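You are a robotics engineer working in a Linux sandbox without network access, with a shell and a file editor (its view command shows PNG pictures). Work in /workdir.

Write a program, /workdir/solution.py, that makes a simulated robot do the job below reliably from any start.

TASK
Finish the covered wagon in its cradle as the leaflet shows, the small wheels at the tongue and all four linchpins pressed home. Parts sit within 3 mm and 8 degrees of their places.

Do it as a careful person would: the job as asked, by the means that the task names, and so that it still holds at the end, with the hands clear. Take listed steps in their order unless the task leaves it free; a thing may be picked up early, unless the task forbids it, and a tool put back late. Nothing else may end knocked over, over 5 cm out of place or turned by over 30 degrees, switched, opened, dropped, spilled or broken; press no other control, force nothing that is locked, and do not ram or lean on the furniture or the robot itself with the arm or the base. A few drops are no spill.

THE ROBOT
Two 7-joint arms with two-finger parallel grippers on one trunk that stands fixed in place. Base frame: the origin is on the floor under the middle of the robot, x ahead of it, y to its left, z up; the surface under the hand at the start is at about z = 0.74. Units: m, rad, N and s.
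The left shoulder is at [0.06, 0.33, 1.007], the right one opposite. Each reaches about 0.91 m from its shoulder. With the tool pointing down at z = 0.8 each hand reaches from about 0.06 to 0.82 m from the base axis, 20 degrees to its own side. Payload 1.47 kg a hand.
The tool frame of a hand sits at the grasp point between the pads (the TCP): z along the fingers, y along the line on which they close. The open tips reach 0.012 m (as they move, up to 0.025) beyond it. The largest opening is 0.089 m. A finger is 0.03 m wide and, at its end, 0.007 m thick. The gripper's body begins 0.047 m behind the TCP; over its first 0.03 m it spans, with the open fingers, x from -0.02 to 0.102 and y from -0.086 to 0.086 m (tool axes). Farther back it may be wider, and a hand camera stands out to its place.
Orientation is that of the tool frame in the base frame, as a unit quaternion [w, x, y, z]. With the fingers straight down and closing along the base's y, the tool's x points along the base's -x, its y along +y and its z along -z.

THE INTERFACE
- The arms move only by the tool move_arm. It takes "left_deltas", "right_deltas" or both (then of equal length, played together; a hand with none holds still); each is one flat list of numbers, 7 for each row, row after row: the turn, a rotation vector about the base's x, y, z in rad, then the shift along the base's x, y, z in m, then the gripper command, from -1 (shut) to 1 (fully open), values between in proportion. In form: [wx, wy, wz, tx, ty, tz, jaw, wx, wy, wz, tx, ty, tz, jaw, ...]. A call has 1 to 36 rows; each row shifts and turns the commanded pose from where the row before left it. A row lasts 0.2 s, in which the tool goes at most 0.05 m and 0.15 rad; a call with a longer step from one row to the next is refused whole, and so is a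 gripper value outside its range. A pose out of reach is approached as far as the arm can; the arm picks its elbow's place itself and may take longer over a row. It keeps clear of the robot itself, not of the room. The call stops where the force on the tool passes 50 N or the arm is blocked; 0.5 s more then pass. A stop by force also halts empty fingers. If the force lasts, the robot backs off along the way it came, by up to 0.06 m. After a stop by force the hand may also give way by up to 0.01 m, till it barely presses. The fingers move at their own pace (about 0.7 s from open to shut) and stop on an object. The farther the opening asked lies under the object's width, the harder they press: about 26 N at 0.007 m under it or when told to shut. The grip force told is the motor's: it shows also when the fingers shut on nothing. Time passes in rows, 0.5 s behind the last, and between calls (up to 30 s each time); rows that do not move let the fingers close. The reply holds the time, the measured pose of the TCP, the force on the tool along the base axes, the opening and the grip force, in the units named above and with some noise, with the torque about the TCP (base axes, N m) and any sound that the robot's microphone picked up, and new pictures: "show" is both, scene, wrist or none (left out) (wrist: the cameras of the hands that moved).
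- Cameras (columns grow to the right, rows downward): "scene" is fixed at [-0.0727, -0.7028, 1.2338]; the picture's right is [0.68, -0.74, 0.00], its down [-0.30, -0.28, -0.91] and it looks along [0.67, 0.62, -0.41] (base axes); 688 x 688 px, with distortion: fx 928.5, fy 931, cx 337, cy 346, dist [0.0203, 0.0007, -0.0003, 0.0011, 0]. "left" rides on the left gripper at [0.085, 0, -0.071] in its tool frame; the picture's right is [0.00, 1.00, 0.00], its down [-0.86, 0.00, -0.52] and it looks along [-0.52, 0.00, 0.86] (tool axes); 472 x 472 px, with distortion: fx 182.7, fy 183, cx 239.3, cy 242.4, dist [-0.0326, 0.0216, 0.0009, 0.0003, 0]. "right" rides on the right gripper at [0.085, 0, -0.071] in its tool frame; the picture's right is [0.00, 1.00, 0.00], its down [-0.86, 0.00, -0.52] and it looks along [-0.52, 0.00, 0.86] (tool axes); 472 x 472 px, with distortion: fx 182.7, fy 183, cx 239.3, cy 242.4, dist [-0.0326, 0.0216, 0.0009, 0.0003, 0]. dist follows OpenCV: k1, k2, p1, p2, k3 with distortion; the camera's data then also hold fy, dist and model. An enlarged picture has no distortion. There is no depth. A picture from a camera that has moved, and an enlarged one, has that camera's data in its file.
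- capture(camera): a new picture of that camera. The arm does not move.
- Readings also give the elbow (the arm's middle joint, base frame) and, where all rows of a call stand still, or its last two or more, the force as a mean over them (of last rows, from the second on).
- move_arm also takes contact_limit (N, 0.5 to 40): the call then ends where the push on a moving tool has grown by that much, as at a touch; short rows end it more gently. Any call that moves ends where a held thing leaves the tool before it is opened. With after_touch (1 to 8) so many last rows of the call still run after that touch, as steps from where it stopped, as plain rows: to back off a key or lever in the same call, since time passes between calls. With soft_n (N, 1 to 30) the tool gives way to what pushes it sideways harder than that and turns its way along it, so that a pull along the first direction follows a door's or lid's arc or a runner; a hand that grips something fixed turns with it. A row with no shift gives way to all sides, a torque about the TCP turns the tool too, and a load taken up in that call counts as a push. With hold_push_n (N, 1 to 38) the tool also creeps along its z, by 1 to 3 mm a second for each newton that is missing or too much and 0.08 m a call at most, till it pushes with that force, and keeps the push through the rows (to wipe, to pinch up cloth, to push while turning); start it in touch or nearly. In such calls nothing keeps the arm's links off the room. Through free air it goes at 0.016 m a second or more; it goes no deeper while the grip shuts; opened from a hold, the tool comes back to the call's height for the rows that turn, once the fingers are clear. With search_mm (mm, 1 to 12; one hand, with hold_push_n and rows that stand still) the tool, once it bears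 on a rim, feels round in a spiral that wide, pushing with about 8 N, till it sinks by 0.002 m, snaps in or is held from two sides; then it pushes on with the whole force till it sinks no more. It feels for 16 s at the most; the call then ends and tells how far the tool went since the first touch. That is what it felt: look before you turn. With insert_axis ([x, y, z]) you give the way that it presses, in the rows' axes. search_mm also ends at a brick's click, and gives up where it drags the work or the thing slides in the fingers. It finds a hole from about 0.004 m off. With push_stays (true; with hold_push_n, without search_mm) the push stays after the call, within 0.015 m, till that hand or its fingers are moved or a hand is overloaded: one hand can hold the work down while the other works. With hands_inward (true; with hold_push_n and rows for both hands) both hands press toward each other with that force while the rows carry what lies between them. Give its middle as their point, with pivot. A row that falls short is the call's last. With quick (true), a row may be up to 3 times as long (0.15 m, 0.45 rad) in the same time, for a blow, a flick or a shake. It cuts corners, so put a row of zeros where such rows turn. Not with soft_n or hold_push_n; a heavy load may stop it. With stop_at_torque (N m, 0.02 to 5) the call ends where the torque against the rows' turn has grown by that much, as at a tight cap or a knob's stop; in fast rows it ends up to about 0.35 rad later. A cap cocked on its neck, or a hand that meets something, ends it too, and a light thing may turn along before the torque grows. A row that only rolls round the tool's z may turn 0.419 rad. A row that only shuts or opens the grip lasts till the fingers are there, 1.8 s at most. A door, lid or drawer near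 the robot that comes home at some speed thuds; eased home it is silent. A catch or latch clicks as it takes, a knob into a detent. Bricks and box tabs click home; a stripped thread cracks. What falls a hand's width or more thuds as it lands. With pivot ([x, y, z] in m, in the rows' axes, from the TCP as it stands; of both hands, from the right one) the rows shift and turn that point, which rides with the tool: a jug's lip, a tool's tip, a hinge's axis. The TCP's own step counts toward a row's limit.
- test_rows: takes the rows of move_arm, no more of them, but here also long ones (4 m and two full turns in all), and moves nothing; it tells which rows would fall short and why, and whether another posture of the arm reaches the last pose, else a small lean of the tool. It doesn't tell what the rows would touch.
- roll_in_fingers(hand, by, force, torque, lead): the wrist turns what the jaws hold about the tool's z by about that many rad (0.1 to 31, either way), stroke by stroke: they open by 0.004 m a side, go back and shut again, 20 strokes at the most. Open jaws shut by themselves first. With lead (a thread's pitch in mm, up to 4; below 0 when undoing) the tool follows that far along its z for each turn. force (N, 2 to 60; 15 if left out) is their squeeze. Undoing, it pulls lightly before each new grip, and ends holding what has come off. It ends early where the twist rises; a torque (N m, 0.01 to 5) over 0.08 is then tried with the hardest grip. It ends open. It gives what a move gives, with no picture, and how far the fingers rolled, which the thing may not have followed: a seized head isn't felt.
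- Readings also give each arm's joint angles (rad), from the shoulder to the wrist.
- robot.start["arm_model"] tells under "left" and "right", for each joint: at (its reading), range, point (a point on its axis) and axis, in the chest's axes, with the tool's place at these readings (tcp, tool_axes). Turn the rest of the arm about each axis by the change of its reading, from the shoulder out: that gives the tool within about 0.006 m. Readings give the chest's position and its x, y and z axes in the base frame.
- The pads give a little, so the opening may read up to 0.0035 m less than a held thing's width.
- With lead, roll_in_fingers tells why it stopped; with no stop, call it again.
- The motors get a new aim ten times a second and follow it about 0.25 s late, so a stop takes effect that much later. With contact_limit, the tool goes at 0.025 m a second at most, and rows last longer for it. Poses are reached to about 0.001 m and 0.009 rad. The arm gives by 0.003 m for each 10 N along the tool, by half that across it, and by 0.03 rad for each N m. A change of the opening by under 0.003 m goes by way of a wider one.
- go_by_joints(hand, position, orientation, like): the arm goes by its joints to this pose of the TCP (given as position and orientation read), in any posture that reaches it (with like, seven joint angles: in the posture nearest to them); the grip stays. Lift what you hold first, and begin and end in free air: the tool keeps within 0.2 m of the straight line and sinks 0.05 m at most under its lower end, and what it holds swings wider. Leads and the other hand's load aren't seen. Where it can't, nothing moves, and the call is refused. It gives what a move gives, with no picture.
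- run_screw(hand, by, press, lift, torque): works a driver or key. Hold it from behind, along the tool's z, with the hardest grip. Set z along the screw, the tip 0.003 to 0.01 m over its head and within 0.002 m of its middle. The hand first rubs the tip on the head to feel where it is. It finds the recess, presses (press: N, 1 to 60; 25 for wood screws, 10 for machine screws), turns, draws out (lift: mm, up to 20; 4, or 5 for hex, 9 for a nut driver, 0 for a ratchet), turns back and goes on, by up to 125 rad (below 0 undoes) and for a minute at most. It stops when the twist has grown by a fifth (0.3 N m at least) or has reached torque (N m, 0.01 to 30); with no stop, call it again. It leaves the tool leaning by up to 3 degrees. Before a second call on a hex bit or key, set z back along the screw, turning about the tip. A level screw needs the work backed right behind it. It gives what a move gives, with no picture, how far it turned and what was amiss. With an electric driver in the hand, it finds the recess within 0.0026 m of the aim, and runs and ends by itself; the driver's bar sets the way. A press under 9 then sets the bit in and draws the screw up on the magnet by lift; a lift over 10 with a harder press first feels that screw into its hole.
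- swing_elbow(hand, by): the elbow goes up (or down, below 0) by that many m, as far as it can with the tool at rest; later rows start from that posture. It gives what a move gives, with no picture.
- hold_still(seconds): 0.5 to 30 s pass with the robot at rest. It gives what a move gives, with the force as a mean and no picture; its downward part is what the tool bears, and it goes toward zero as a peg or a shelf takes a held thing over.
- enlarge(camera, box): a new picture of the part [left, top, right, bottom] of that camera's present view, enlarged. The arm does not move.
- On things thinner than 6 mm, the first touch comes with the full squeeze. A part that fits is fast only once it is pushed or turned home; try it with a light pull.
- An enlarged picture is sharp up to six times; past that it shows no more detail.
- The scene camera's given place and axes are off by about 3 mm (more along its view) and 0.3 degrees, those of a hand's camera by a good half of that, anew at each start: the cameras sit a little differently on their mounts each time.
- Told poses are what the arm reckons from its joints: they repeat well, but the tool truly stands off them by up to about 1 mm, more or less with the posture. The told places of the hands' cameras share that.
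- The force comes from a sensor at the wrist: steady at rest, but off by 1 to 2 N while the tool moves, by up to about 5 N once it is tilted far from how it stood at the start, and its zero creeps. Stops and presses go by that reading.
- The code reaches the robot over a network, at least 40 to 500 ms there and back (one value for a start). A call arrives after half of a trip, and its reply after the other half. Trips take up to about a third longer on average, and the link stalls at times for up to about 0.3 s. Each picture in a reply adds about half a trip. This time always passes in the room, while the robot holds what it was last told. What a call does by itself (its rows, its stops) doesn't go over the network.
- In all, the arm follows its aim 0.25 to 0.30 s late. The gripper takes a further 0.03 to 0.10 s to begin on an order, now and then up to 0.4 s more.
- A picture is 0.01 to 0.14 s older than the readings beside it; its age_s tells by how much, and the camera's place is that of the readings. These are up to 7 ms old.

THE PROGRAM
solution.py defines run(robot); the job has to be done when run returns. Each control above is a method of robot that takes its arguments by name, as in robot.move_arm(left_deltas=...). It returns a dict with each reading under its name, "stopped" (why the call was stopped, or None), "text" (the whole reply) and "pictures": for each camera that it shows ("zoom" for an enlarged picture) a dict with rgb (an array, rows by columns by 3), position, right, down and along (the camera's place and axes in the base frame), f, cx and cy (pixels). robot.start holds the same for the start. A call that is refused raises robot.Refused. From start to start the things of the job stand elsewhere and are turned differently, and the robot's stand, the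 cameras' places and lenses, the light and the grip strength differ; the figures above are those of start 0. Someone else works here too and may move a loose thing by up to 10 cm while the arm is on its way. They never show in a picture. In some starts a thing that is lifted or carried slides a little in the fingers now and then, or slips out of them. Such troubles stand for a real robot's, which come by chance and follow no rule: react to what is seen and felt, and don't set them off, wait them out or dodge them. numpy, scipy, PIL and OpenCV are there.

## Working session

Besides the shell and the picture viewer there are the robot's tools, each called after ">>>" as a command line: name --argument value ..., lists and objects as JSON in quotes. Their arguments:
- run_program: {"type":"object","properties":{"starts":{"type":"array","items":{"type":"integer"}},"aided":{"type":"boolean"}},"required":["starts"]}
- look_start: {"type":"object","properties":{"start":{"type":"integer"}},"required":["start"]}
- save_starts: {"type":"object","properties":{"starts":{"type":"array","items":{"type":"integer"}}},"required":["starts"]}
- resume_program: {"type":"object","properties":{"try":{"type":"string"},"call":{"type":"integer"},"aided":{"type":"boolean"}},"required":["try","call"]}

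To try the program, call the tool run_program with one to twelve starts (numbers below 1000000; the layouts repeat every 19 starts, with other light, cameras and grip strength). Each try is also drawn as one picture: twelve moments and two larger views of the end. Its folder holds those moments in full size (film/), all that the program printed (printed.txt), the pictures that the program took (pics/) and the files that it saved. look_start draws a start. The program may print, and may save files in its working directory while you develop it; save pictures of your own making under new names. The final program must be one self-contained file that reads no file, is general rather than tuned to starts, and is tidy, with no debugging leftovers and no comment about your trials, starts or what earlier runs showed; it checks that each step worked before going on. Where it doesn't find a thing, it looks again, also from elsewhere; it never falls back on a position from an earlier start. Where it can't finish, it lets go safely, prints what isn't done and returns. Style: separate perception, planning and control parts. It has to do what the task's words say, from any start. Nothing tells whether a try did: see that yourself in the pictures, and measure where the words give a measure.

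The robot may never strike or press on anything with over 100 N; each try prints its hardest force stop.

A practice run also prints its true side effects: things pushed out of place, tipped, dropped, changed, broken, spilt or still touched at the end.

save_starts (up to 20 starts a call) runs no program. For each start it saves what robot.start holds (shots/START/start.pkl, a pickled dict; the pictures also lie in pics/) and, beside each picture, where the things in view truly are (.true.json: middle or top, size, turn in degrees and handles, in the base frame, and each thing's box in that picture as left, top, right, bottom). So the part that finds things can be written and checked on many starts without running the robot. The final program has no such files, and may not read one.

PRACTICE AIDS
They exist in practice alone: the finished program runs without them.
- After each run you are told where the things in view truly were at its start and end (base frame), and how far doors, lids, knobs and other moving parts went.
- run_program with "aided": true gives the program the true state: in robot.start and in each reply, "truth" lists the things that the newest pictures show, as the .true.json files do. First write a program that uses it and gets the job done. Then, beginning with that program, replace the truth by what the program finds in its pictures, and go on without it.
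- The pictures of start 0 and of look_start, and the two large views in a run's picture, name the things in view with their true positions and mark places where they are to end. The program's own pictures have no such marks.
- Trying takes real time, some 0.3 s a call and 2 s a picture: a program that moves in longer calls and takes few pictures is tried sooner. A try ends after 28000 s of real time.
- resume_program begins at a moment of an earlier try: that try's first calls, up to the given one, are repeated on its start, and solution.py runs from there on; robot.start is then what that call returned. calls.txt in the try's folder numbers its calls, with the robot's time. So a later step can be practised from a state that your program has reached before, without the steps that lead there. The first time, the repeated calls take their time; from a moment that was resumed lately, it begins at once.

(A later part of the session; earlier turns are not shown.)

```bash
cd /workdir; cat src/d_planning.py; cat dev/rec.py; cat dev/lg.sh; cat dev/sub.py
```

```text
# ======================================================================================
# Planning
# ======================================================================================

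CARRY = TABLE + 0.06       # the hand and its load travel above this height
STEEPEST = 70 * DEG        # lean of the tool from straight down
STEEPEST_CANT = 24 * DEG   # slope of the line on which the fingers close
EYE = np.array([0.085, 0, -0.071])      # about where the camera rides on the tool
PICK_GAP, RELEASE_GAP = 0.005, 0.002      # from each pad to the part
LEAD = 0.003               # a part waits this far before its hole or peg
DROPS = (0.0015, 0.005, 0.01)      # a part is let go as low over the bench as the fingers allow
DOWN = frame(np.diag([-1, 1, -1]))


def looking(position, heading=0.0, lean=0.0):
    """Tool pose with the fingers down, or leaning ahead, and the camera looking along the heading."""
    return shift(position) @ turn(heading * EZ) @ turn(-lean * EY) @ DOWN


def withdrawn(tools, length):
    """Tool poses drawn back from what the fingers enclose: as nearly upward as the pads' plane allows."""
    closing = tools[..., :3, 1]
    poses = tools.copy()
    poses[..., :3, 3] += length * unit(EZ - closing * closing[..., 2:])
    return poses


@functools.lru_cache(maxsize=256)
def gripper_points(opening):
    """Points on the edges of the fingers and knuckles, and on the rest of the gripper."""
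    solids = hand_solids(opening)
    fingers, knuckles = Shape(finger_solids(opening), spacing=0.004), Shape(solids[:2], spacing=0.008)
    return np.vstack([fingers.points, fingers.corners, knuckles.points]), cloud(solids[2:], 0.018)


def outline(opening, grasp=None):
    """Points on the gripper and on what it holds, in the tool's frame."""
    load = [apply(grasp.held[0], grasp.kind.points)] if grasp else []
    return np.vstack([*gripper_points(round(opening, 3)), *load])


class Relief:
    """Height of the things on the bench. What stays over it can come and go straight from above."""

    CELL = 0.0005

    def __init__(self, cradle, things):
        self.origin = cradle[:2, 3] + (-0.35, -0.7)
        self.heights = np.full((1600, 2800), TABLE, np.float32)
        self.sides = cradle[1, 3] + np.array(BENCH[1])
        first, last = ((self.sides - self.origin[1]) / self.CELL).astype(int)
        self.heights[:, :first] = self.heights[:, last:] = 2 * TABLE
        self.grown = {}
        for shape, pose in things:
            for corners, planes in zip(shape.solids, shape.planes):
                self._draw(apply(pose, corners), planes @ inverse(pose))

    def _draw(self, corners, planes):
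        cells = (corners[:, :2] - self.origin) / self.CELL
        low = np.clip(cells.min(0), 0, self.heights.shape).astype(int)
        high = np.clip(cells.max(0) + 2, 0, self.heights.shape).astype(int)
        if (high <= low).any():
            return
        inside = np.zeros(high - low, np.uint8)
        cv2.fillConvexPoly(inside, cv2.convexHull(np.round(cells - low).astype(np.int32)[:, ::-1].copy()), 1)
        x, y = (self.origin[k] + np.arange(low[k], high[k]) * self.CELL for k in (0, 1))
        top = np.full(inside.shape, corners[:, 2].max())
        for a, b, c, d in planes[planes[:, 2] > 0.1]:
            top = np.minimum(top, -(a * x[:, None] + b * y + d) / c)
        patch = self.heights[low[0]:high[0], low[1]:high[1]]
        np.maximum(patch, top, out=patch, where=inside > 0)

    def height(self, points, margin):
        """The greatest height within the margin of each point."""
        if margin not in self.grown:
            step = max(1, int(margin / self.CELL / 5))
            coarse = cv2.dilate(self.heights, np.ones((step, step), np.uint8))[::step, ::step]
            size = 2 * round(margin / self.CELL / step) + 1
            disc = cv2.getStructuringElement(cv2.MORPH_ELLIPSE, (size, size))
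            self.grown[margin] = cv2.dilate(np.ascontiguousarray(coarse), disc), step * self.CELL
        heights, cell = self.grown[margin]
        i, j = (np.clip((points[..., k] - self.origin[k]) / cell + 0.5, 0, heights.shape[k] - 1).astype(int)
                for k in (0, 1))
        return heights[i, j]

    def clearance(self, points, margin):
        """How far each set of points could sink before it comes within the margin of something."""
        return (points[..., 2] - self.height(points, margin)).min(-1)

    def over(self, start, goal, points):
        """Poses that take the points up, over all that lies between, and down to the goal."""
        path = np.array([blend(start, goal, part) for part in np.linspace(0, 1, 15)])
        top = (path[:, 2, 3] + np.clip(0.006 - self.clearance(apply(path, points), 0.006), 0, 0.2)).max()
        return [shift((top - pose[2, 3]) * EZ) @ pose for pose in (start, goal)] + [goal]

    def in_sight(self, eyes, point):
        """Which of the eyes see the point over the things."""
        rays = point + unit(eyes - point)[:, None] * np.linspace(0.008, 0.09, 40)[:, None]
        return self.clearance(rays, 0) > 0

    def flat_spots(self, cradle, radius):
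        """Points where there is level ground all round."""
        x, y = np.meshgrid(np.arange(-0.18, 0.13, 0.01), np.arange(-0.48, 0.49, 0.01))
        spots = apply(cradle, np.c_[x.ravel(), y.ravel(), 0 * x.ravel()])
        rim = lathe([(r * radius / MM, 0) for r in (0.4, 0.7, 1)], sides=16)
        heights = self.height(spots[:, None] + rim, 0.01)
        spots[:, 2] = heights.max(1)
        level = np.abs(self.height(spots[:, None] + rim, 0) - spots[:, 2:]).max(1) < 0.001
        return spots[level & (spots[:, 2] < TABLE + BOARD_THICKNESS + 0.001) & (np.abs(y.ravel()) > 0.1)]

    def raised(self, pose, points):
        """The pose lifted to where the points are free to travel."""
        placed = apply(pose, points)
        rise = max(0, CARRY - placed[:, 2].min(), min(0.2, 0.025 - self.clearance(placed, 0.02)))
        return shift(rise * EZ) @ pose


class Arm:
    """Kinematics of one arm, for many postures at once."""

    TWISTS = (0.0, -0.8, 0.8)      # settings of the spare third joint

    def __init__(self, start, name):
        model = start["arm_model"][name]
        chest = frame(np.transpose(start["chest axes"]), start["chest position"])
        self.rest, self.limits = np.array(model["at"]), np.array(model["range"])
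        self.points = apply(chest, model["point"])
        self.axes = unit(model["axis"] @ chest[:3, :3].T)
        self.tool = chest @ frame(Rotation.from_matrix(np.transpose(model["tool_axes"])).as_matrix(), model["tcp"])
        self.screws = np.zeros((7, 4, 4))
        for screw, point, axis in zip(self.screws, self.points, self.axes):
            screw[:3, :3], screw[:3, 3] = np.cross(np.eye(3), axis), np.cross(point, axis)

    def chain(self, joints):
        """Tool poses, and a point and the direction of each joint's axis."""
        pose = np.tile(np.eye(4), (len(joints), 1, 1))
        points, axes = [], []
        for point, axis, screw, by in zip(self.points, self.axes, self.screws, (joints - self.rest).T):
            points.append(pose[:, :3, :3] @ point + pose[:, :3, 3])
            axes.append(pose[:, :3, :3] @ axis)
            by = by[:, None, None]
            pose = pose @ (np.eye(4) + np.sin(by) * screw + (1 - np.cos(by)) * (screw @ screw))
        return pose @ self.tool, np.stack(points, 1), np.stack(axes, 1)

    def seeds(self, poses, twist):
        ahead = poses[:, :3, 3] - 0.25 * poses[:, :3, 2] - self.points[0]
        joints = np.tile([0, 0.1, twist, 1.6, 0, 1.3, 0], (len(poses), 1))
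        joints[:, 0] = np.arctan2(ahead[:, 1], ahead[:, 0]) * self.axes[0, 2] - twist
        return joints

    def solve(self, poses, joints):
        """Joints that reach the poses, found from the given ones, and whether they do."""
        joints = joints.copy()
        for _ in range(25):
            tool, points, axes = self.chain(joints)
            error = np.hstack([(poses - tool)[:, :3, 3], 0.25 * (poses - tool)[:, :3, 2]])
            if np.abs(error).max() < 1e-5:
                break
            rates = np.dstack([np.cross(axes, tool[:, None, :3, 3] - points),
                               0.25 * np.cross(axes, tool[:, None, :3, 2])])
            rates[:, (2, 6)] = 0
            step = np.linalg.solve(rates @ rates.swapaxes(1, 2) + 2e-4 * np.eye(7), rates @ error[..., None])[..., 0]
            joints += step / np.maximum(1, 2.5 * np.abs(step).max(1, keepdims=True))
        now, wanted = tool[:, :3, 0], poses[:, :3, 0]
        joints[:, 6] += np.arctan2((np.cross(now, wanted) * axes[:, 6]).sum(1), (now * wanted).sum(1))
        joints[:, 6] = (joints[:, 6] + np.pi) % (2 * np.pi) - np.pi
        return joints, np.abs(error).max(1) < 0.001

    def strain(self, joints):
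        """A cost that grows toward the joints' limits and toward postures that move badly."""
        tool, points, axes = self.chain(joints)
        rates = np.dstack([np.cross(axes, tool[:, None, :3, 3] - points), 0.25 * axes])
        agility = np.linalg.svd(rates, compute_uv=False)[:, -1]
        room = np.minimum(joints - self.limits[:, 0], self.limits[:, 1] - joints).min(1)
        cost = 3 * np.maximum(0, 0.6 - room) + 30 * np.maximum(0, 0.08 - agility) + 0.3 * np.abs(joints[:, 2])
        return np.where((room > 0.12) & (agility > 0.026), cost, np.inf)

    def links(self, joints):
        """Points along the forearm, from the elbow to the wrist, and then down the tool."""
        tool, points, _ = self.chain(joints)
        forearm = np.linspace(points[:, 3], points[:, 5], 6, axis=1)
        return np.hstack([forearm, apply(tool, np.array([[0, 0, -0.2], [0, 0, -0.1], [0.04, 0, -0.04]]))])

    def skeleton(self, joints):
        """Points along the whole arm in one posture, from its foot on."""
        shoulder, links = self.chain(joints[None])[1][0, 1], self.links(joints[None])[0]
        return np.vstack([np.linspace((*shoulder[:2], TABLE), shoulder, 5), np.linspace(shoulder, links[0], 5), links])


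class Space:
    """What one arm may do among the things on the bench and beside the other, resting arm.

    Mishaps are tool poses on the way to which something went wrong; poses like them are shunned.
    """

    def __init__(self, arm, relief, other_links, mishaps):
        self.arm, self.relief, self.other_links, self.mishaps = arm, relief, other_links, mishaps

    def room(self, joints):
        """How much the arm's links have to spare in each posture."""
        links = self.arm.links(joints)
        forearm = links[:, :6]
        beside = np.minimum(forearm[..., 1] - self.relief.sides[0], self.relief.sides[1] - forearm[..., 1])
        return np.min([self.relief.clearance(forearm, 0.07) - 0.075,
                       (beside - np.linspace(0.125, 0.08, 6)).min(1),
                       np.linalg.norm(links[:, 5:, :2] - self.arm.points[0, :2], axis=2).min(1) - 0.17,
                       np.linalg.norm(links[:, :, None] - self.other_links, axis=3).min((1, 2)) - 0.17], axis=0)

    def postures(self, poses, rises=0.0):
        """The best joints for each pose raised by its rise, such that the arm can also sink to it; and their cost."""
        count = len(self.arm.TWISTS)
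        above = poses.copy()
        above[:, 2, 3] += rises
        joints = np.vstack([self.arm.seeds(poses, twist) for twist in self.arm.TWISTS])
        cost = np.zeros(len(joints))
        for level in (poses, above):
            joints, reached = self.arm.solve(np.tile(level, (count, 1, 1)), joints)
            room = self.room(joints)
            cost = np.maximum(cost, np.where(reached & (room > 0), self.arm.strain(joints), np.inf)
                              + 20 * np.maximum(0, 0.03 - room))
        best = cost.reshape(count, -1).argmin(0) * len(poses) + np.arange(len(poses))
        return joints[best], cost[best]

    def misgivings(self, poses):
        """A cost for each pose that grows with the number of mishaps near it."""
        count = sum((np.linalg.norm((poses - mishap)[:, :3, 3], axis=1) < 0.05)
                    & (np.linalg.norm((poses - mishap)[:, :3, :3], axis=(1, 2)) < 0.7) for mishap in self.mishaps)
        return 1.5 * count ** 2

    def can_glide(self, joints, start, *goals):
        """Whether the arm can pass at ease from its posture through some near poses."""
        if distance(start[:3, 3], goals[0][:3, 3]) > 0.15 or np.linalg.norm(rotation_between(start, goals[0])) > 0.5:
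            return False
        ends, reached = self.arm.solve(np.array(goals), np.tile(joints, (len(goals), 1)))
        return bool(reached.all() and np.abs(ends - joints).max() < 1 and self.room(ends).min() > 0
                    and self.arm.strain(ends).max() < self.postures(goals[-1][None], Planner.RISE)[1][0] + 0.7)

    def route(self, start, goal, points, retreat):
        """Postures to pass through, the goal last, that keep the arm and the points on its tool clear.

        The retreat is a posture high above the bench that may serve as one of them.
        """
        def spare(postures):
            path = np.vstack([np.linspace(a, b, 16) for a, b in zip(postures, postures[1:])])
            clear = self.relief.clearance(apply(self.arm.chain(path)[0], points), 0.012) - 0.012
            return np.minimum(clear, self.room(path) + 0.015)

        routes = [[start, goal]]
        middle = (start + goal) / 2
        for rise, back in ((0.05, 0), (0.12, 0.05), (0.2, 0.12)):
            poses = shift((-back, 0, rise)) @ self.arm.chain(np.array([start, middle, goal]))[0]
            (first, between, last), reached = self.arm.solve(poses, np.array([start, middle, goal]))
            if reached.all():
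                routes += [[start, between, goal], [start, first, between, last, goal],
                           [start, first, retreat, last, goal]]
        routes.append([start, retreat, goal])
        for postures in routes:
            spares = spare(postures)
            if spares.min() >= min(0, spares[0], spares[-1]) - 0.002:
                return postures[1:]
        return None


class Grasps:
    """Ways to hold a kind of part: its poses in the tool's frame, its widths there, and their costs."""

    SIDES = np.array([0, -4, 4, -7, 7, -9, 9, -10.5, 10.5, -12, 12, -13.5, 13.5]) * MM
    DEPTHS = np.array([3, 4.5, 6.5, 9, 13]) * MM

    def __init__(self, kind, held, widths, costs, groups):
        """The grasps of one group differ only by a small shift."""
        self.kind, self.held, self.widths, self.costs, self.groups = kind, held, widths, costs, groups

    def __getitem__(self, index):
        return Grasps(self.kind, self.held[index], self.widths[index], self.costs[index], self.groups[index])

    @classmethod
    def single(cls, kind, held, width):
        return cls(kind, held[None], np.array([width]), np.zeros(1), np.zeros(1, int))

    @classmethod
    @functools.lru_cache(maxsize=None)
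    def every(cls, kind):
        sides = cls.SIDES if kind.is_round else cls.SIDES[[0, 3, 4]]
< truncated lines 287-373 >
... to where the part starts onto the wagon.
        """
        count = len(grasps.kind.twins)
        tools = ((pose @ grasps.kind.twins)[None] @ inverse(grasps.held)[:, None]).reshape(-1, 4, 4)
        lean, cant = np.arccos(np.clip(-tools[:, 2, 2], -1, 1)), np.arcsin(np.minimum(1, np.abs(tools[:, 2, 1])))
        allowed = (lean < STEEPEST) & (cant < STEEPEST_CANT)
        costs = np.where(allowed, 2 * lean ** 2 + 5 * cant, np.inf)
        for width in np.unique(grasps.widths):
            chosen = np.flatnonzero(allowed & (np.repeat(grasps.widths, count) == width))
            crowding = self._crowding(tools[chosen], width, gap)
            canted = cant[chosen] > 3 * DEG
            crowding[canted] = np.maximum(crowding[canted], self._crowding(withdrawn(tools[chosen[canted]], 0.02), width, gap))
            if entry is not None and np.hypot(*entry[:2]) > 0.003:
                crowding = np.maximum(crowding, self._crowding(shift(entry) @ tools[chosen], width, gap))
            costs[chosen] += crowding
        chosen = np.flatnonzero(np.isfinite(costs))
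        groups = (grasps.groups[:, None] * count + np.arange(count)).ravel()[chosen]
        _, first, member = np.unique(groups, return_index=True, return_inverse=True)
        samples = tools[chosen[first]]
        results = {}
        for rank, (hand, space) in enumerate(self.spaces.items()):
            total = costs.copy()
            if len(chosen):
                extra = space.postures(samples, self.RISE)[1] + space.misgivings(samples) + 0.3 * rank
                if entry is not None:
                    extra += 1.5 * ~self.relief.in_sight(apply(samples, EYE[None])[:, 0], pose[:3, 3] + entry)
                total[chosen] += extra[member]
            best = total.reshape(-1, count).argmin(1) + count * np.arange(len(grasps.held))
            results[hand] = total[best], tools[best]
        return results

    def nearest(self, grasp, pose, tool, gap):
        """The tool pose for a single grasp on a part in this pose that is turned least from a given one.

        None if it is turned much or too crowded.
        """
        tools = pose @ grasp.kind.twins @ inverse(grasp.held[0])
        cosines = (np.einsum("nij,ij->n", tools[:, :3, :3], tool[:3, :3]) - 1) / 2
        best = tools[cosines.argmax()]
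        usable = cosines.max() > np.cos(20 * DEG) and np.isfinite(self._crowding(best[None], grasp.widths[0], gap)[0])
        return best if usable else None

    def onto(self, grasps, place, short):
        """The options for putting the part on the wagon."""
        entry = -self.bench.wagon[:3, :3] @ place.way * (place.stroke - short + LEAD)
        return self.options(grasps, self.bench.wagon @ place.before(short), RELEASE_GAP, entry)

    def push(self, place, short):
        """The best way to push a part home; its pick is the tool pose at the end of the push."""
        pushes = Grasps.pushing(place.kind)
        entry = -self.bench.wagon[:3, :3] @ place.way * (short + LEAD)
        options = self.options(pushes, self.bench.wagon @ place.pose, 0, entry)
        return self._carry(None, pushes, options, options)

    def _carry(self, part, grasps, starts, ends):
        """The cheapest move between two sets of options, or None."""
        moves = []
        for hand in self.spaces if len(grasps.held) else ():
            costs = grasps.costs + starts[hand][0] + ends[hand][0]
            best = costs.argmin()
            moves.append(Move(costs[best], part, hand, grasps[[best]], starts[hand][1][best]))
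        return cheapest(moves)

    @staticmethod
    def _usable(grasps, options):
        """The grasps that some hand can use, with their options."""
        usable = np.flatnonzero(np.isfinite([costs for costs, _ in options.values()]).any(0))
        return grasps[usable], {hand: (costs[usable], tools[usable]) for hand, (costs, tools) in options.items()}

    def direct(self, part, place):
        """The best move of the part to its place, or None."""
        every = Grasps.every(part.kind)
        grasps, starts = self._usable(every, self.options(every, part.pose))
        moves = []
        for extra, short in enumerate(place.shorts if len(grasps.held) else ()):
            move = self._carry(part, grasps, starts, self.onto(grasps, place, short))
            if move:
                move.cost, move.short = move.cost + 2 * extra, short
                moves.append(move)
        return cheapest(moves)

    def perches(self, kind, near, drop, ups):
        """Poses in which a part could be let go, this high over some free spots near a point."""
        spots, cradle = [], self.bench.cradle
        home = (near + (0.5, 0, TABLE)) / 2
        for room in (0.03, 0.015, 0.005):
            for spot in sorted(self.relief.flat_spots(cradle, kind.shape.radius + room), key=lambda s: distance(s, home)):
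                if len(spots) < 3 and all(distance(spot, other) > 0.12 for other in spots):
                    spots.append(spot)
        poses = []
        for spot, up, heading in itertools.product(spots, ups, np.arange(0, 360, 45) * DEG):
            pose = kind.resting(up, spot + drop * EZ, heading)
            if all(distance(pose[:3, 3], other[:3, 3]) > 0.09 or kind.twist(pose, other) > 0.1 for other in poses):
                poses.append(pose)
        return poses

    def detour(self, part, place):
        """The best move to a perch from which the part can go to its place, or None."""
        every = Grasps.every(part.kind)
        first, starts = self._usable(every, self.options(every, part.pose))
        second, ends = self._usable(every, self.onto(every, place, place.shorts[-1]))
        moves = []
        for drop in DROPS if len(first.held) and len(second.held) else ():
            for pose in self.perches(part.kind, part.centre, drop, part.kind.steady):
                move = self._carry(part, first, starts, self.options(first, pose, RELEASE_GAP))
                onward = move and self._carry(part, second, self.options(second, shift(-drop * EZ) @ pose), ends)
                if onward:
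                    move.cost, move.perch = move.cost + onward.cost, pose
                    moves.append(move)
            if moves:
                break
        return cheapest(moves)

    def letting_go(self, hand, grasp, pose, tool):
        """The tool pose in which to let go of a held part.

        That is in the given pose if it can be, else on a free spot: lying well, or at least as the tool now holds it.
        """
        kind, as_held = grasp.kind, [(tool @ grasp.held[0])[2, :3]]
        choices = itertools.chain([[shift(rise * EZ) @ pose] for rise in (0, 0.0015, 0.004)],
                                  (self.perches(kind, kind.centre(pose), drop, ups)
                                   for ups in (kind.steady, kind.rests, as_held) for drop in DROPS))
        for poses in choices:
            options = [self.options(grasp, pose, RELEASE_GAP)[hand] for pose in poses]
            costs, tools = min(options, key=lambda option: option[0][0], default=([np.inf], None))
            if np.isfinite(costs[0]):
                return tools[0]
        return None


# ---- development only: records every view and logs the steps ----
import pickle, time, inspect, traceback, builtins
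np.set_printoptions(precision=1, suppress=True, linewidth=200, floatmode='fixed')
_log = open('log.txt', 'w', buffering=1); _t0 = time.time(); _G = dict(n=0, calls=0, truth={})
def log(*a): builtins.print(*a, file=_log)
def print(*a): builtins.print(*a); log('!!', *a)
def _d6(a, b, c=np.zeros(3), R=np.eye(3)):
    return str(R.T @ (apply(a, c) - apply(b, c)) * 1000) + str(R.T @ rotation_between(b, a) / DEG)
def _desc(T): return f"lean{angle(-T[:3,2],EZ)/DEG*np.sign(T[2,0]+1e-9):.0f} cant{np.arcsin(T[2,1])/DEG:.0f} cam{np.arctan2(T[1,0],T[0,0])/DEG:.0f}"
_view_init = View.__init__
def _recording(self, picture, tool, mount, opening, white):
    self.number = _G['n']; _G['n'] += 1
    pickle.dump(dict(picture=picture, mount=mount, tool=tool, opening=opening, white=white, by=[f.function for f in inspect.stack(0)[2:6]]), open(f"v{self.number:03d}.pkl", "wb"))
    _view_init(self, picture, tool, mount, opening, white)
View.__init__ = _recording
def _state(b):
    return dict(wagon=b.wagon, furniture=[([LEAFLET, BOARDS[-1], BOARDS[1]].index(s), p) for s, p in b.furniture.items()], loose=[(KINDS.index(p.kind), p.pose) for p in b.loose], mounted={PLACES.index(k): v for k, v in b.mounted.items()})
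def _wrap(name, after, owner=None):
    f = getattr(owner, name) if owner else globals()[name]
    def g(*a, **k):
        r = f(*a, **k); after(r, *a, **k); return r
    setattr(owner, name, g) if owner else globals().__setitem__(name, g)
_cases = []
def _case(**k): _cases.append(k); pickle.dump(_cases, open('cases.pkl', 'wb'))
def _ns(views): return [v.number for v in views]
def _rel(p): return (p - _G['bench'].cradle[:3, 3]) * 1000
def a(r, bench, ground, views):
    _case(f='parts', bench=_state(bench), views=_ns(views), out=[(KINDS.index(p.kind), p.pose) for p in r])
    log('PARTS', _ns(views)[0], _ns(views)[-1], *[f"{p.kind.name[:2]}{_rel(p.centre).round().astype(int)}t{angle(p.pose[:3,2],EZ)/DEG:.0f}" for p in r])
_wrap('find_parts', a)
def a(r, self, spot, *known): _G['merit'] = r[1]
_wrap('examine', a, PartSearch)
def a(r, part, bench, ground, views):
    _case(f='again', bench=_state(bench), part=bench.loose.index(part), views=_ns(views), out=r)
    log('  again', _ns(views), f"m{_G['merit']:.2f}", None if r is None else _d6(r, part.pose, part.kind.shape.middle) + f' low{(part.kind.lowest(r)-TABLE)*1e3:.1f} tw{part.kind.twist(r,part.pose)/DEG:.0f}')
_wrap('find_again', a)
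def a(r, bench, views, screens=()):
    _case(f='body', bench=_state(bench), views=_ns(views), screens=[([k.shape for k in KINDS].index(s), p) for s, p in screens], out=r.pose)
    log('  body', _ns(views), f's{r.support:.2f} L{r.length*1e3:.0f}', _d6(r.pose, _G['C'], 0.06 * EZ), f"#{_G['calls']}")
_wrap('find_body', a)
def a(r, bench, kind, held, view):
    T = view.gripper[1]; _case(f='held', bench=_state(bench), kind=KINDS.index(kind), held=held, views=[view.number], out=r.pose)
    log('  held', view.number, f's{r.support:.2f} L{r.length*1e3:.0f}', _d6(r.pose, T @ held, kind.shape.middle, T[:3, :3]))
_wrap('find_held', a)
def a(r, kind, pose, views, screens): _G['paint'] = r
_wrap('paint_share', a)
def a(r, bench, place, views):
    _case(f='mounted', bench=_state(bench), place=PLACES.index(place), views=_ns(views), out=r and r.pose)
    if r: log('  mounted', place.name, _ns(views)[0], f"s{r.support:.2f} p{_G['paint']:.2f} L{r.length*1e3:.0f}", _d6(r.pose, bench.wagon @ place.pose, place.kind.shape.middle))
    elif place in bench.mounted: log('  MISSING', place.name, _ns(views), _G.get('paint'))
_wrap('find_mounted', a)
def a(r, view): log('calib', view.number, f's{r[1]:.2f}', _d6(inverse(view.camera) @ view.gripper[1] @ r[0], np.eye(4)))
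_wrap('camera_mount', a)
def a(r, self, hands, bench): _G['bench'] = bench; _G['C'] = bench.cradle; log('cradle', bench.cradle[:3, 3] * 1000)
_wrap('__init__', a, Pilot)
def a(m, self, place):
    log(f"{place.name} [call {_G['calls']}, {time.time()-_t0:.0f}s] {m.hand.name} c{m.cost:.1f} short{m.short*1e3:.0f} {'PERCH ' if m.perch is not None else ''}{_desc(m.pick)} held", apply(m.grasp.held[0], m.part.kind.shape.middle) * 1000, 'at', _rel(m.part.centre))
_wrap('choose', a, Assembler)
_follow = Hand.follow
def follow(self, *poses, **k):
    try: _follow(self, *poses, **k)
    finally:
        f = inspect.currentframe().f_back
        if f.f_code.co_name in ('feed', 'push_home') and 'left' in f.f_locals and 'step' not in k:
            L = f.f_locals; F = self.force - L['zero']; p = -F @ L['way']
            _log.write(f" {(L['goal']-self.pose)[:3,3]@L['way']*1e3:.1f}:{p:.1f}/{np.linalg.norm(F+p*L['way']):.1f}" + (f"a{np.linalg.norm(L['astray'])*1e3:.1f}" if L.get('depth', 1) < 0.002 else '') + ('SNAP' if self.snapped else ''))
        elif self.snapped: log('  snap in', f.f_code.co_name)
Hand.follow = follow
def a(r, self, hand, place, goal, way, short): log('', r, _desc(goal), 'off', (hand.pose - goal)[:3, 3] * 1000)
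_wrap('feed', a, Assembler)
_run = run
def run(robot):
    class Counting:
        def __getattr__(s, n):
            v = getattr(robot, n)
            if n in ('start', 'Refused'): return v
            def g(**k):
                _G['calls'] += 1; t = time.time()
                try: r = v(**k)
                except robot.Refused as e:
                    log('  REFUSED', _G['calls'], n, str(e)[:150], np.round(k.get('like', 0), 2).tolist(), np.round(_G.get('j', {}).get(k.get('hand'), 0), 2).tolist()); raise
                if 'left_joint angles' in r: _G['j'] = {h: r[h + '_joint angles'] for h in ('left', 'right')}
                T = _G.setdefault('T', {}).setdefault(n, [0, 0, 0]); T[0] += 1; T[1] += time.time() - t
                if 'time_s' in r: T[2] += r['time_s'] - _G.get('sim', 0); _G['sim'] = r['time_s']
                
                if r.get('stopped'): log('  STOP', _G['calls'], n, r['stopped'])
                for line in r['text'].split('\n'):
                    if 'heard' in line and 'snap' not in line: log('  ', _G['calls'], line)
                return r
            return g
    try: _run(Counting())
    except BaseException: log(traceback.format_exc()); builtins.print(traceback.format_exc()[-400:])
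    log('END', _G['calls'], round(time.time() - _t0), 'cpu', round(time.process_time()), {k: np.round(v).tolist() for k, v in _G['T'].items()})
#!/bin/bash
# unusual lines of a run's log
for r in "$@"; do echo "== $r"; python3 - "$r" <<'P'
import sys,re
L=open(f'/workdir/runs/{sys.argv[1]}/log.txt').read().split('\n')
for l in L:
    show=any(k in l for k in ('!!','REFUSED','STOP','MISSING','False','PERCH','Traceback','Error','heard','END','DROP','None'))
    m=re.search(r'\] \w+ c([\d.]+)',l)
    if m and float(m[1])>5: show=True
    m=re.match(r'  held \d+ s([\d.]+) L\d+ \[([^\]]*)\]',l)
    if m and (float(m[1])<0.22 or max(abs(float(x)) for x in m[2].split())>1.6): show=True
    m=re.match(r'  again .* m([\d.]+) \[([^\]]*)\]',l)
    if m and (float(m[1])<0.5 or max(abs(float(x)) for x in m[2].split())>4): show=True
    m=re.match(r'  body .* s([\d.]+)',l)
    if m and float(m[1])<0.35: show=True
    m=re.match(r'  mounted .* s([\d.]+) p([\d.]+)',l)
    if m and (float(m[1])<0.27 or float(m[2])<0.35): show=True
    if l.startswith('calib') and float(l.split()[2][1:])<0.7: show=True
    if show: print(l[:150 if 'False' in l or 'END' in l else 190])
print('snaps',sum('SNAP' in l for l in L))
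P
done
def sub(path, old, new):
    path={'a':'/workdir/src/a_geometry.py','b':'/workdir/src/b_kit.py','p':'/workdir/src/c_perception.py','d':'/workdir/src/d_planning.py','c':'/workdir/src/e_control.py'}.get(path,path)
    s=open(path).read(); assert s.count(old)==1,(path,old[:60],s.count(old)); open(path,'w').write(s.replace(old,new))
```

```bash
cd /workdir; sed -n 284,376p src/d_planning.py; ls runs; ls runs/* | head -5
```

```text
    @functools.lru_cache(maxsize=None)
    def every(cls, kind):
        sides = cls.SIDES if kind.is_round else cls.SIDES[[0, 3, 4]]
        offsets = np.array([(side, 0, -depth) for side in sides for depth in cls.DEPTHS])
        signs = (1,) if kind.is_round else (1, -1)
        rows = []
        ways = itertools.product(kind.grips, signs, np.arange(0, 360, 7.5) * DEG)
        for group, ((axis, width, contact), sign, pitch) in enumerate(ways):
            tip, centre = fingertip(width), contact.mean(0)
            ahead = np.roll(axis, 1)
            held = turn(pitch * EY) @ frame([ahead, sign * axis, np.cross(ahead, sign * axis)]) @ shift(-centre)
            held = np.array([shift(offset + tip * EZ) @ held for offset in offsets])
            points = apply(held, contact)
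            inside = np.minimum(0.014 - np.abs(points[..., 0]), tip - 0.0014 - points[..., 2])
            cover = ramp(inside, -0.0005, 0.0005).mean(1)
            costs = (6 * (1 - cover) + 2 * ramp(inside, 0.005, 0).mean(1) + 30 * np.abs(offsets[:, 0])
                     + 60 * np.linalg.norm(np.cross(centre - kind.shape.middle, axis)))
            x, y, z = np.moveaxis(apply(held, kind.points), 2, 0)
            pinched = (np.abs(y) > width / 2 + 0.001) & (np.abs(x) < 0.0175) & (z < tip + 0.0015)
            fits = (cover > 0.4) & (z.min(1) > -0.04) & ~pinched.any(1)
            rows += [(pose, width, cost, group) for pose, cost in zip(held[fits], costs[fits])]
        return cls(kind, *(np.array(column) for column in zip(*rows)))

    @classmethod
    def pushing(cls, kind):
        """Ways to push a part home: the shut fingertips on a pin's head, or a finger on either side of a hub."""
        rows = []
        if kind is PIN:
            for pitch in np.arange(-3, 4) * 7.5 * DEG:
                tip = fingertip(0) + 0.0042 * abs(np.sin(pitch))
                held = shift(tip * EZ) @ turn(pitch * EY) @ DOWN @ turn(np.pi / 2 * EZ) @ shift(-0.027 * EZ)
                rows.append((held, 0.0, 0, len(rows)))
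        else:
            stances = ((0, 0.006), (15 * DEG, 0), (30 * DEG, 0))
            for side, (pitch, depth), (width, cost) in itertools.product((-1, 1), stances, ((0.016, 0), (0.019, 5))):
                facing = frame([side * EZ, side * EX, EY])
                corner = (-side * 0.016, 0, fingertip(width) - depth)
                held = shift(corner) @ turn(side * pitch * EY) @ facing @ shift(-0.007 * EZ)
                rows.append((held, width, cost, len(rows)))
        return cls(kind, *(np.array(column) for column in zip(*rows)))


class Move:
    """A carry of a part by one hand: to the wagon, where it is let go short of home, or to a perch on the bench."""

    def __init__(self, cost, part, hand, grasp, pick):
        self.cost, self.part, self.hand, self.grasp, self.pick = cost, part, hand, grasp, pick
        self.short, self.perch = 0.0, None


def cheapest(moves):
    return min((move for move in moves if move and np.isfinite(move.cost)), key=lambda move: move.cost, default=None)


class Planner:
    """Chooses grasps that serve both where a part lies and where it has to go."""

    TIERS = ((0.004, 0.003, 0), (0.0025, 0.002, 1), (0.0012, 0.0012, 3))      # room beside, room below, cost
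    LAST_TIER = (0.0005, 0.0005, 6)
    RISE = 0.06

    def __init__(self, bench, relief, spaces, committed):
        """The relief leaves the part out. The spaces are those of the hands, in the order of preference.

        Once committed to a grasp, which never turns out exactly as planned, it makes do with less room.
        """
        self.bench, self.relief, self.spaces = bench, relief, spaces
        self.tiers = self.TIERS + (self.LAST_TIER,) * committed

    def _crowding(self, tools, width, gap):
        """The cost of the narrowness round the gripper at each tool pose."""
        fingers, rest = gripper_points(round(width + 2 * gap, 3))
        tips = np.vstack([*finger_solids(width), *finger_solids(width + 2 * gap)])
        fingers = np.vstack([fingers, tips])
        costs = np.full(len(tools), np.inf)
        least = self.tiers[-1][0]
        passed = np.flatnonzero(self.relief.clearance(apply(tools, tips), least) > least)
        for chunk in np.array_split(passed, len(passed) // 2000 + 1):
            chunk = chunk[self.relief.clearance(apply(tools[chunk], rest), 0.01 + 2 * least) > 0.003 + 2 * least]
            placed = apply(tools[chunk], fingers)
            for beside, below, cost in self.tiers:
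                clear = self.relief.clearance(placed, beside) > below
                costs[chunk[clear]] = cost
                chunk, placed = chunk[~clear], placed[~clear]
        return costs

    def options(self, grasps, pose, gap=PICK_GAP, entry=None):
        """For each hand, the cost and the best tool pose of each grasp on a part in this pose.

        The entry is the shift from this pose to where the part starts onto the wagon.
        """
        count = len(grasps.kind.twins)
        tools = ((pose @ grasps.kind.twins)[None] @ inverse(grasps.held)[:, None]).reshape(-1, 4, 4)
002_start0
003_start0
004_start0
005_start0
005_start12
005_start3
005_start4
006_start0
007_start0
008_start1
008_start6
008_start8
009_start0
009_start10
009_start11
009_start12
009_start13
009_start16
009_start17
009_start3
009_start4
009_start5
009_start7
009_start9
010_start5
011_start5
012_start9
013_start19
013_start31
013_start32
014_start22
014_start23
014_start26
015_start25
015_start27
015_start42
runs/002_start0:
calls.txt
film
film.png
pics
```

```bash
cd /workdir; for r in $(ls runs | tail -9); do echo $r; grep -B0 -E "False" runs/$r/log.txt | cut -c1-260; done; echo; grep -A12 -m2 "wheel \[call" runs/$(ls runs | tail -1)/log.txt | cut -c1-330
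```

```text
013_start19
013_start31
 19.8:-0.2/0.1a0.2 18.3:-0.2/0.1a0.3 17.7:0.7/0.2a0.3 17.3:2.1/0.8a0.6 17.2:4.3/1.1a0.5 False lean1 cant-0 cam90 off [ -0.3 -17.2   0.3]
 19.8:-0.5/0.4a0.2 18.6:-0.3/0.1a0.2 17.7:-0.1/0.1a0.6 17.1:1.8/1.3a0.5 17.0:3.8/1.1a0.5 False lean1 cant-0 cam90 off [  0.0 -17.0   0.3]
 19.4:0.1/0.3a0.3 18.6:0.1/0.2a0.5 17.7:0.3/0.3a0.6 16.9:1.9/0.2a0.5 16.8:3.1/0.8a0.4 False lean1 cant-0 cam90 off [  0.2 -16.8   0.2]
 19.5:-0.0/0.2a0.5 18.6:0.1/0.4a0.6 17.4:0.0/0.5a0.6 16.9:0.8/0.4a0.6 16.8:3.5/0.2a0.7 False lean1 cant-0 cam90 off [ -0.1 -16.8  -0.3]
 19.4:0.1/0.1a0.3 18.7:-0.0/0.2a0.7 17.5:0.7/0.2a0.4 16.9:0.9/0.6a0.6 16.8:3.9/1.5a0.6 False lean1 cant-0 cam90 off [  0.2 -16.8  -0.3]
 19.5:0.1/0.1a0.4 18.5:0.2/0.1a0.3 17.5:0.1/0.5a0.4 16.8:0.8/0.1a0.1 16.7:2.9/0.6a0.7 False lean1 cant-0 cam90 off [  0.6 -16.7  -0.2]
 19.9:-0.5/0.5a0.3 19.0:-0.4/0.2a0.3 17.5:-0.4/0.1a0.0 17.1:0.5/0.5a0.3 16.9:3.2/1.2a0.3 False lean1 cant-0 cam90 off [  0.3 -16.9  -0.1]
 19.7:0.1/0.5a0.3 19.0:0.1/0.3a0.2 17.7:0.3/0.1a0.4 16.8:1.7/0.8a0.2 16.7:3.8/1.2a0.5 False lean1 cant-0 cam90 off [ -0.2 -16.7  -0.2]
 19.8:-0.0/0.1a0.3 18.8:-0.3/0.2a0.0 17.4:-0.1/0.2a0.4 17.0:0.9/0.2a0.3 17.0:2.4/0.8a0.5 16.9:3.5/0.8a0.4 False lean1 cant-0 cam90 off [  0.4 -16.9  -0.0]
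 19.9:0.2/0.5a0.2 19.0:0.5/0.3a0.3 17.3:0.4/0.2a0.1 16.8:0.7/0.4a0.4 16.8:3.5/0.2a0.3 False lean1 cant-0 cam90 off [  0.4 -16.8  -0.1]
 20.5:0.3/0.3a0.4 18.9:0.4/0.2a0.3 17.8:0.3/0.1a0.5 16.8:2.3/0.8a0.3 16.8:3.1/0.8a0.7 False lean1 cant-0 cam90 off [  0.5 -16.8  -0.6]
013_start32
014_start22
014_start23
014_start26
015_start25
015_start27
 19.8:-0.3/0.1a0.5 18.6:-0.3/0.3a0.4 17.9:-0.5/0.1a0.6 16.6:0.5/0.9a0.3 15.7:0.9/1.1a0.3 15.3:3.5/2.2 False lean1 cant-0 cam-90 off [ 0.5 15.3  0.0]
--
 19.9:-0.0/0.2a0.5 19.1:-0.0/0.2a0.4 18.9:-0.2/0.3a0.8 17.7:-0.1/0.2a0.4 16.8:0.2/0.2a0.4 16.3:1.8/0.6a0.3 16.0:3.3/0.5a0.2 False lean14 cant0 cam-89 off [ 0.6 16.0  0.0]
015_start42
 19.7:-0.1/0.2a0.4 18.5:-0.1/0.6a0.4 17.5:-0.0/0.5a0.6 16.3:0.5/0.7a0.8 16.0:2.6/1.6a0.4 False lean0 cant0 cam90 off [ -0.2 -16.0  -0.2]
--
 20.2:-0.0/0.1a0.7 18.6:-0.2/0.1a0.4 17.4:0.1/0.6a0.7 16.7:-0.1/0.5a0.4 16.2:2.7/0.9a0.7 False lean0 cant0 cam90 off [  0.0 -16.2  -0.2]
--
 19.6:0.3/0.1a0.5 18.5:0.4/0.1a0.1 17.3:-0.0/0.3a0.6 16.8:2.7/1.1a0.2 False lean0 cant0 cam90 off [ -0.7 -16.8  -0.1]
--
 21.4:0.3/0.4a1.1 20.4:0.2/0.4a0.1 18.4:0.3/0.6a0.6 18.2:0.2/0.5a0.8 17.5:0.9/0.5a0.6 17.1:2.7/1.2a0.1 False lean-1 cant-0 cam-91 off [ -0.3 -17.1  -0.1]
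--
 21.5:0.2/0.1a0.8 21.4:0.2/0.4a0.8 19.7:0.2/0.4a0.4 19.0:2.5/1.1a0.3 18.5:3.1/1.4a0.5 False lean-2 cant-0 cam-91 off [ -0.0 -18.5  -0.0]
--
 19.9:0.4/0.3a0.2 19.8:0.5/0.1a1.5 19.3:1.7/0.3a0.5 18.8:3.1/0.5a0.3 False lean-2 cant-0 cam-91 off [  0.3 -18.8  -0.5]

left front wheel [call 73, 205s] right c0.1 short14 lean0 cant0 cam90 held [ 4.0  0.0 16.7] at [-63.2 167.8  30.6]
  again [36, 37] m0.67 [0.6 1.2 2.9][ -0.0   0.0 179.9] low10.5 tw0
  held 38 s0.51 L504 [ 0.1 -0.0  0.1][-0.0 -0.0 -0.0]
  body [39] s0.61 L508 [0.8 1.9 1.1][ 0.3 -0.5  0.2] #91
  held 40 s0.37 L445 [-0.1  0.0  0.0][ 0.1 -0.1 -0.1]
  body [39, 41] s0.60 L992 [0.9 1.9 0.9][0.3 0.1 0.1] #94
 19.7:-0.1/0.2a0.4 18.5:-0.1/0.6a0.4 17.5:-0.0/0.5a0.6 16.3:0.5/0.7a0.8 16.0:2.6/1.6a0.4 False lean0 cant0 cam90 off [ -0.2 -16.0  -0.2]
  held 42 s0.38 L445 [-0.0  0.0  0.0][ 0.1  0.0 -0.0]
  body [43] s0.61 L486 [1.1 1.8 1.0][ 0.3  0.1 -0.3] #104
 20.2:-0.0/0.1a0.7 18.6:-0.2/0.1a0.4 17.4:0.1/0.6a0.7 16.7:-0.1/0.5a0.4 16.2:2.7/0.9a0.7 False lean0 cant0 cam90 off [  0.0 -16.2  -0.2]
  held 44 s0.38 L445 [ 0.0  0.0 -0.0][ 0.0 -0.0  0.0]
  body [45] s0.62 L490 [1.0 1.6 0.8][ 0.2  0.0 -0.4] #114
 19.6:0.3/0.1a0.5 18.5:0.4/0.1a0.1 17.3:-0.0/0.3a0.6 16.8:2.7/1.1a0.2 False lean0 cant0 cam90 off [ -0.7 -16.8  -0.1]
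--
left rear wheel [call 156, 378s] right c0.1 short14 lean0 cant0 cam90 held [-4.0  0.0 15.1] at [ 26.4 165.5  35.6]
  again [50, 51] m0.70 [-0.4  1.5  2.4][-0.0  0.0 -0.0] low10.1 tw0
  held 52 s0.48 L609 [ 0.1 -0.0 -0.3][-0.1  0.2 -0.2]
  body [53] s0.64 L108 [0.8 1.9 1.2][ 0.2  0.1 -0.9] #174
  held 54 s0.45 L609 [-0.1 -0.0  0.0][ 0.0 -0.0  0.2]
  body [53, 55] s0.51 L118 [0.7 2.4 0.9][ 0.3 -0.1 -1.3] #177
 21.4:0.3/0.4a1.1 20.4:0.2/0.4a0.1 18.4:0.3/0.6a0.6 18.2:0.2/0.5a0.8 17.5:0.9/0.5a0.6 17.1:2.7/1.2a0.1 False lean-1 cant-0 cam-91 off [ -0.3 -17.1  -0.1]
  held 56 s0.46 L609 [-0.0 -0.0  0.0][-0.0  0.0  0.0]
  body [57] s0.54 L315 [0.8 3.1 1.5][ 2.0 -0.0 -1.0] #188
 21.5:0.2/0.1a0.8 21.4:0.2/0.4a0.8 19.7:0.2/0.4a0.4 19.0:2.5/1.1a0.3 18.5:3.1/1.4a0.5 False lean-2 cant-0 cam-91 off [ -0.0 -18.5  -0.0]
  held 58 s0.46 L609 [-0.0  0.0 -0.0][ 0.0 -0.1 -0.0]
  body [59] s0.57 L327 [0.8 3.3 1.6][ 2.1 -0.0 -0.6] #198
 19.9:0.4/0.3a0.2 19.8:0.5/0.1a1.5 19.3:1.7/0.3a0.5 18.8:3.1/0.5a0.3 False lean-2 cant-0 cam-91 off [  0.3 -18.8  -0.5]
```

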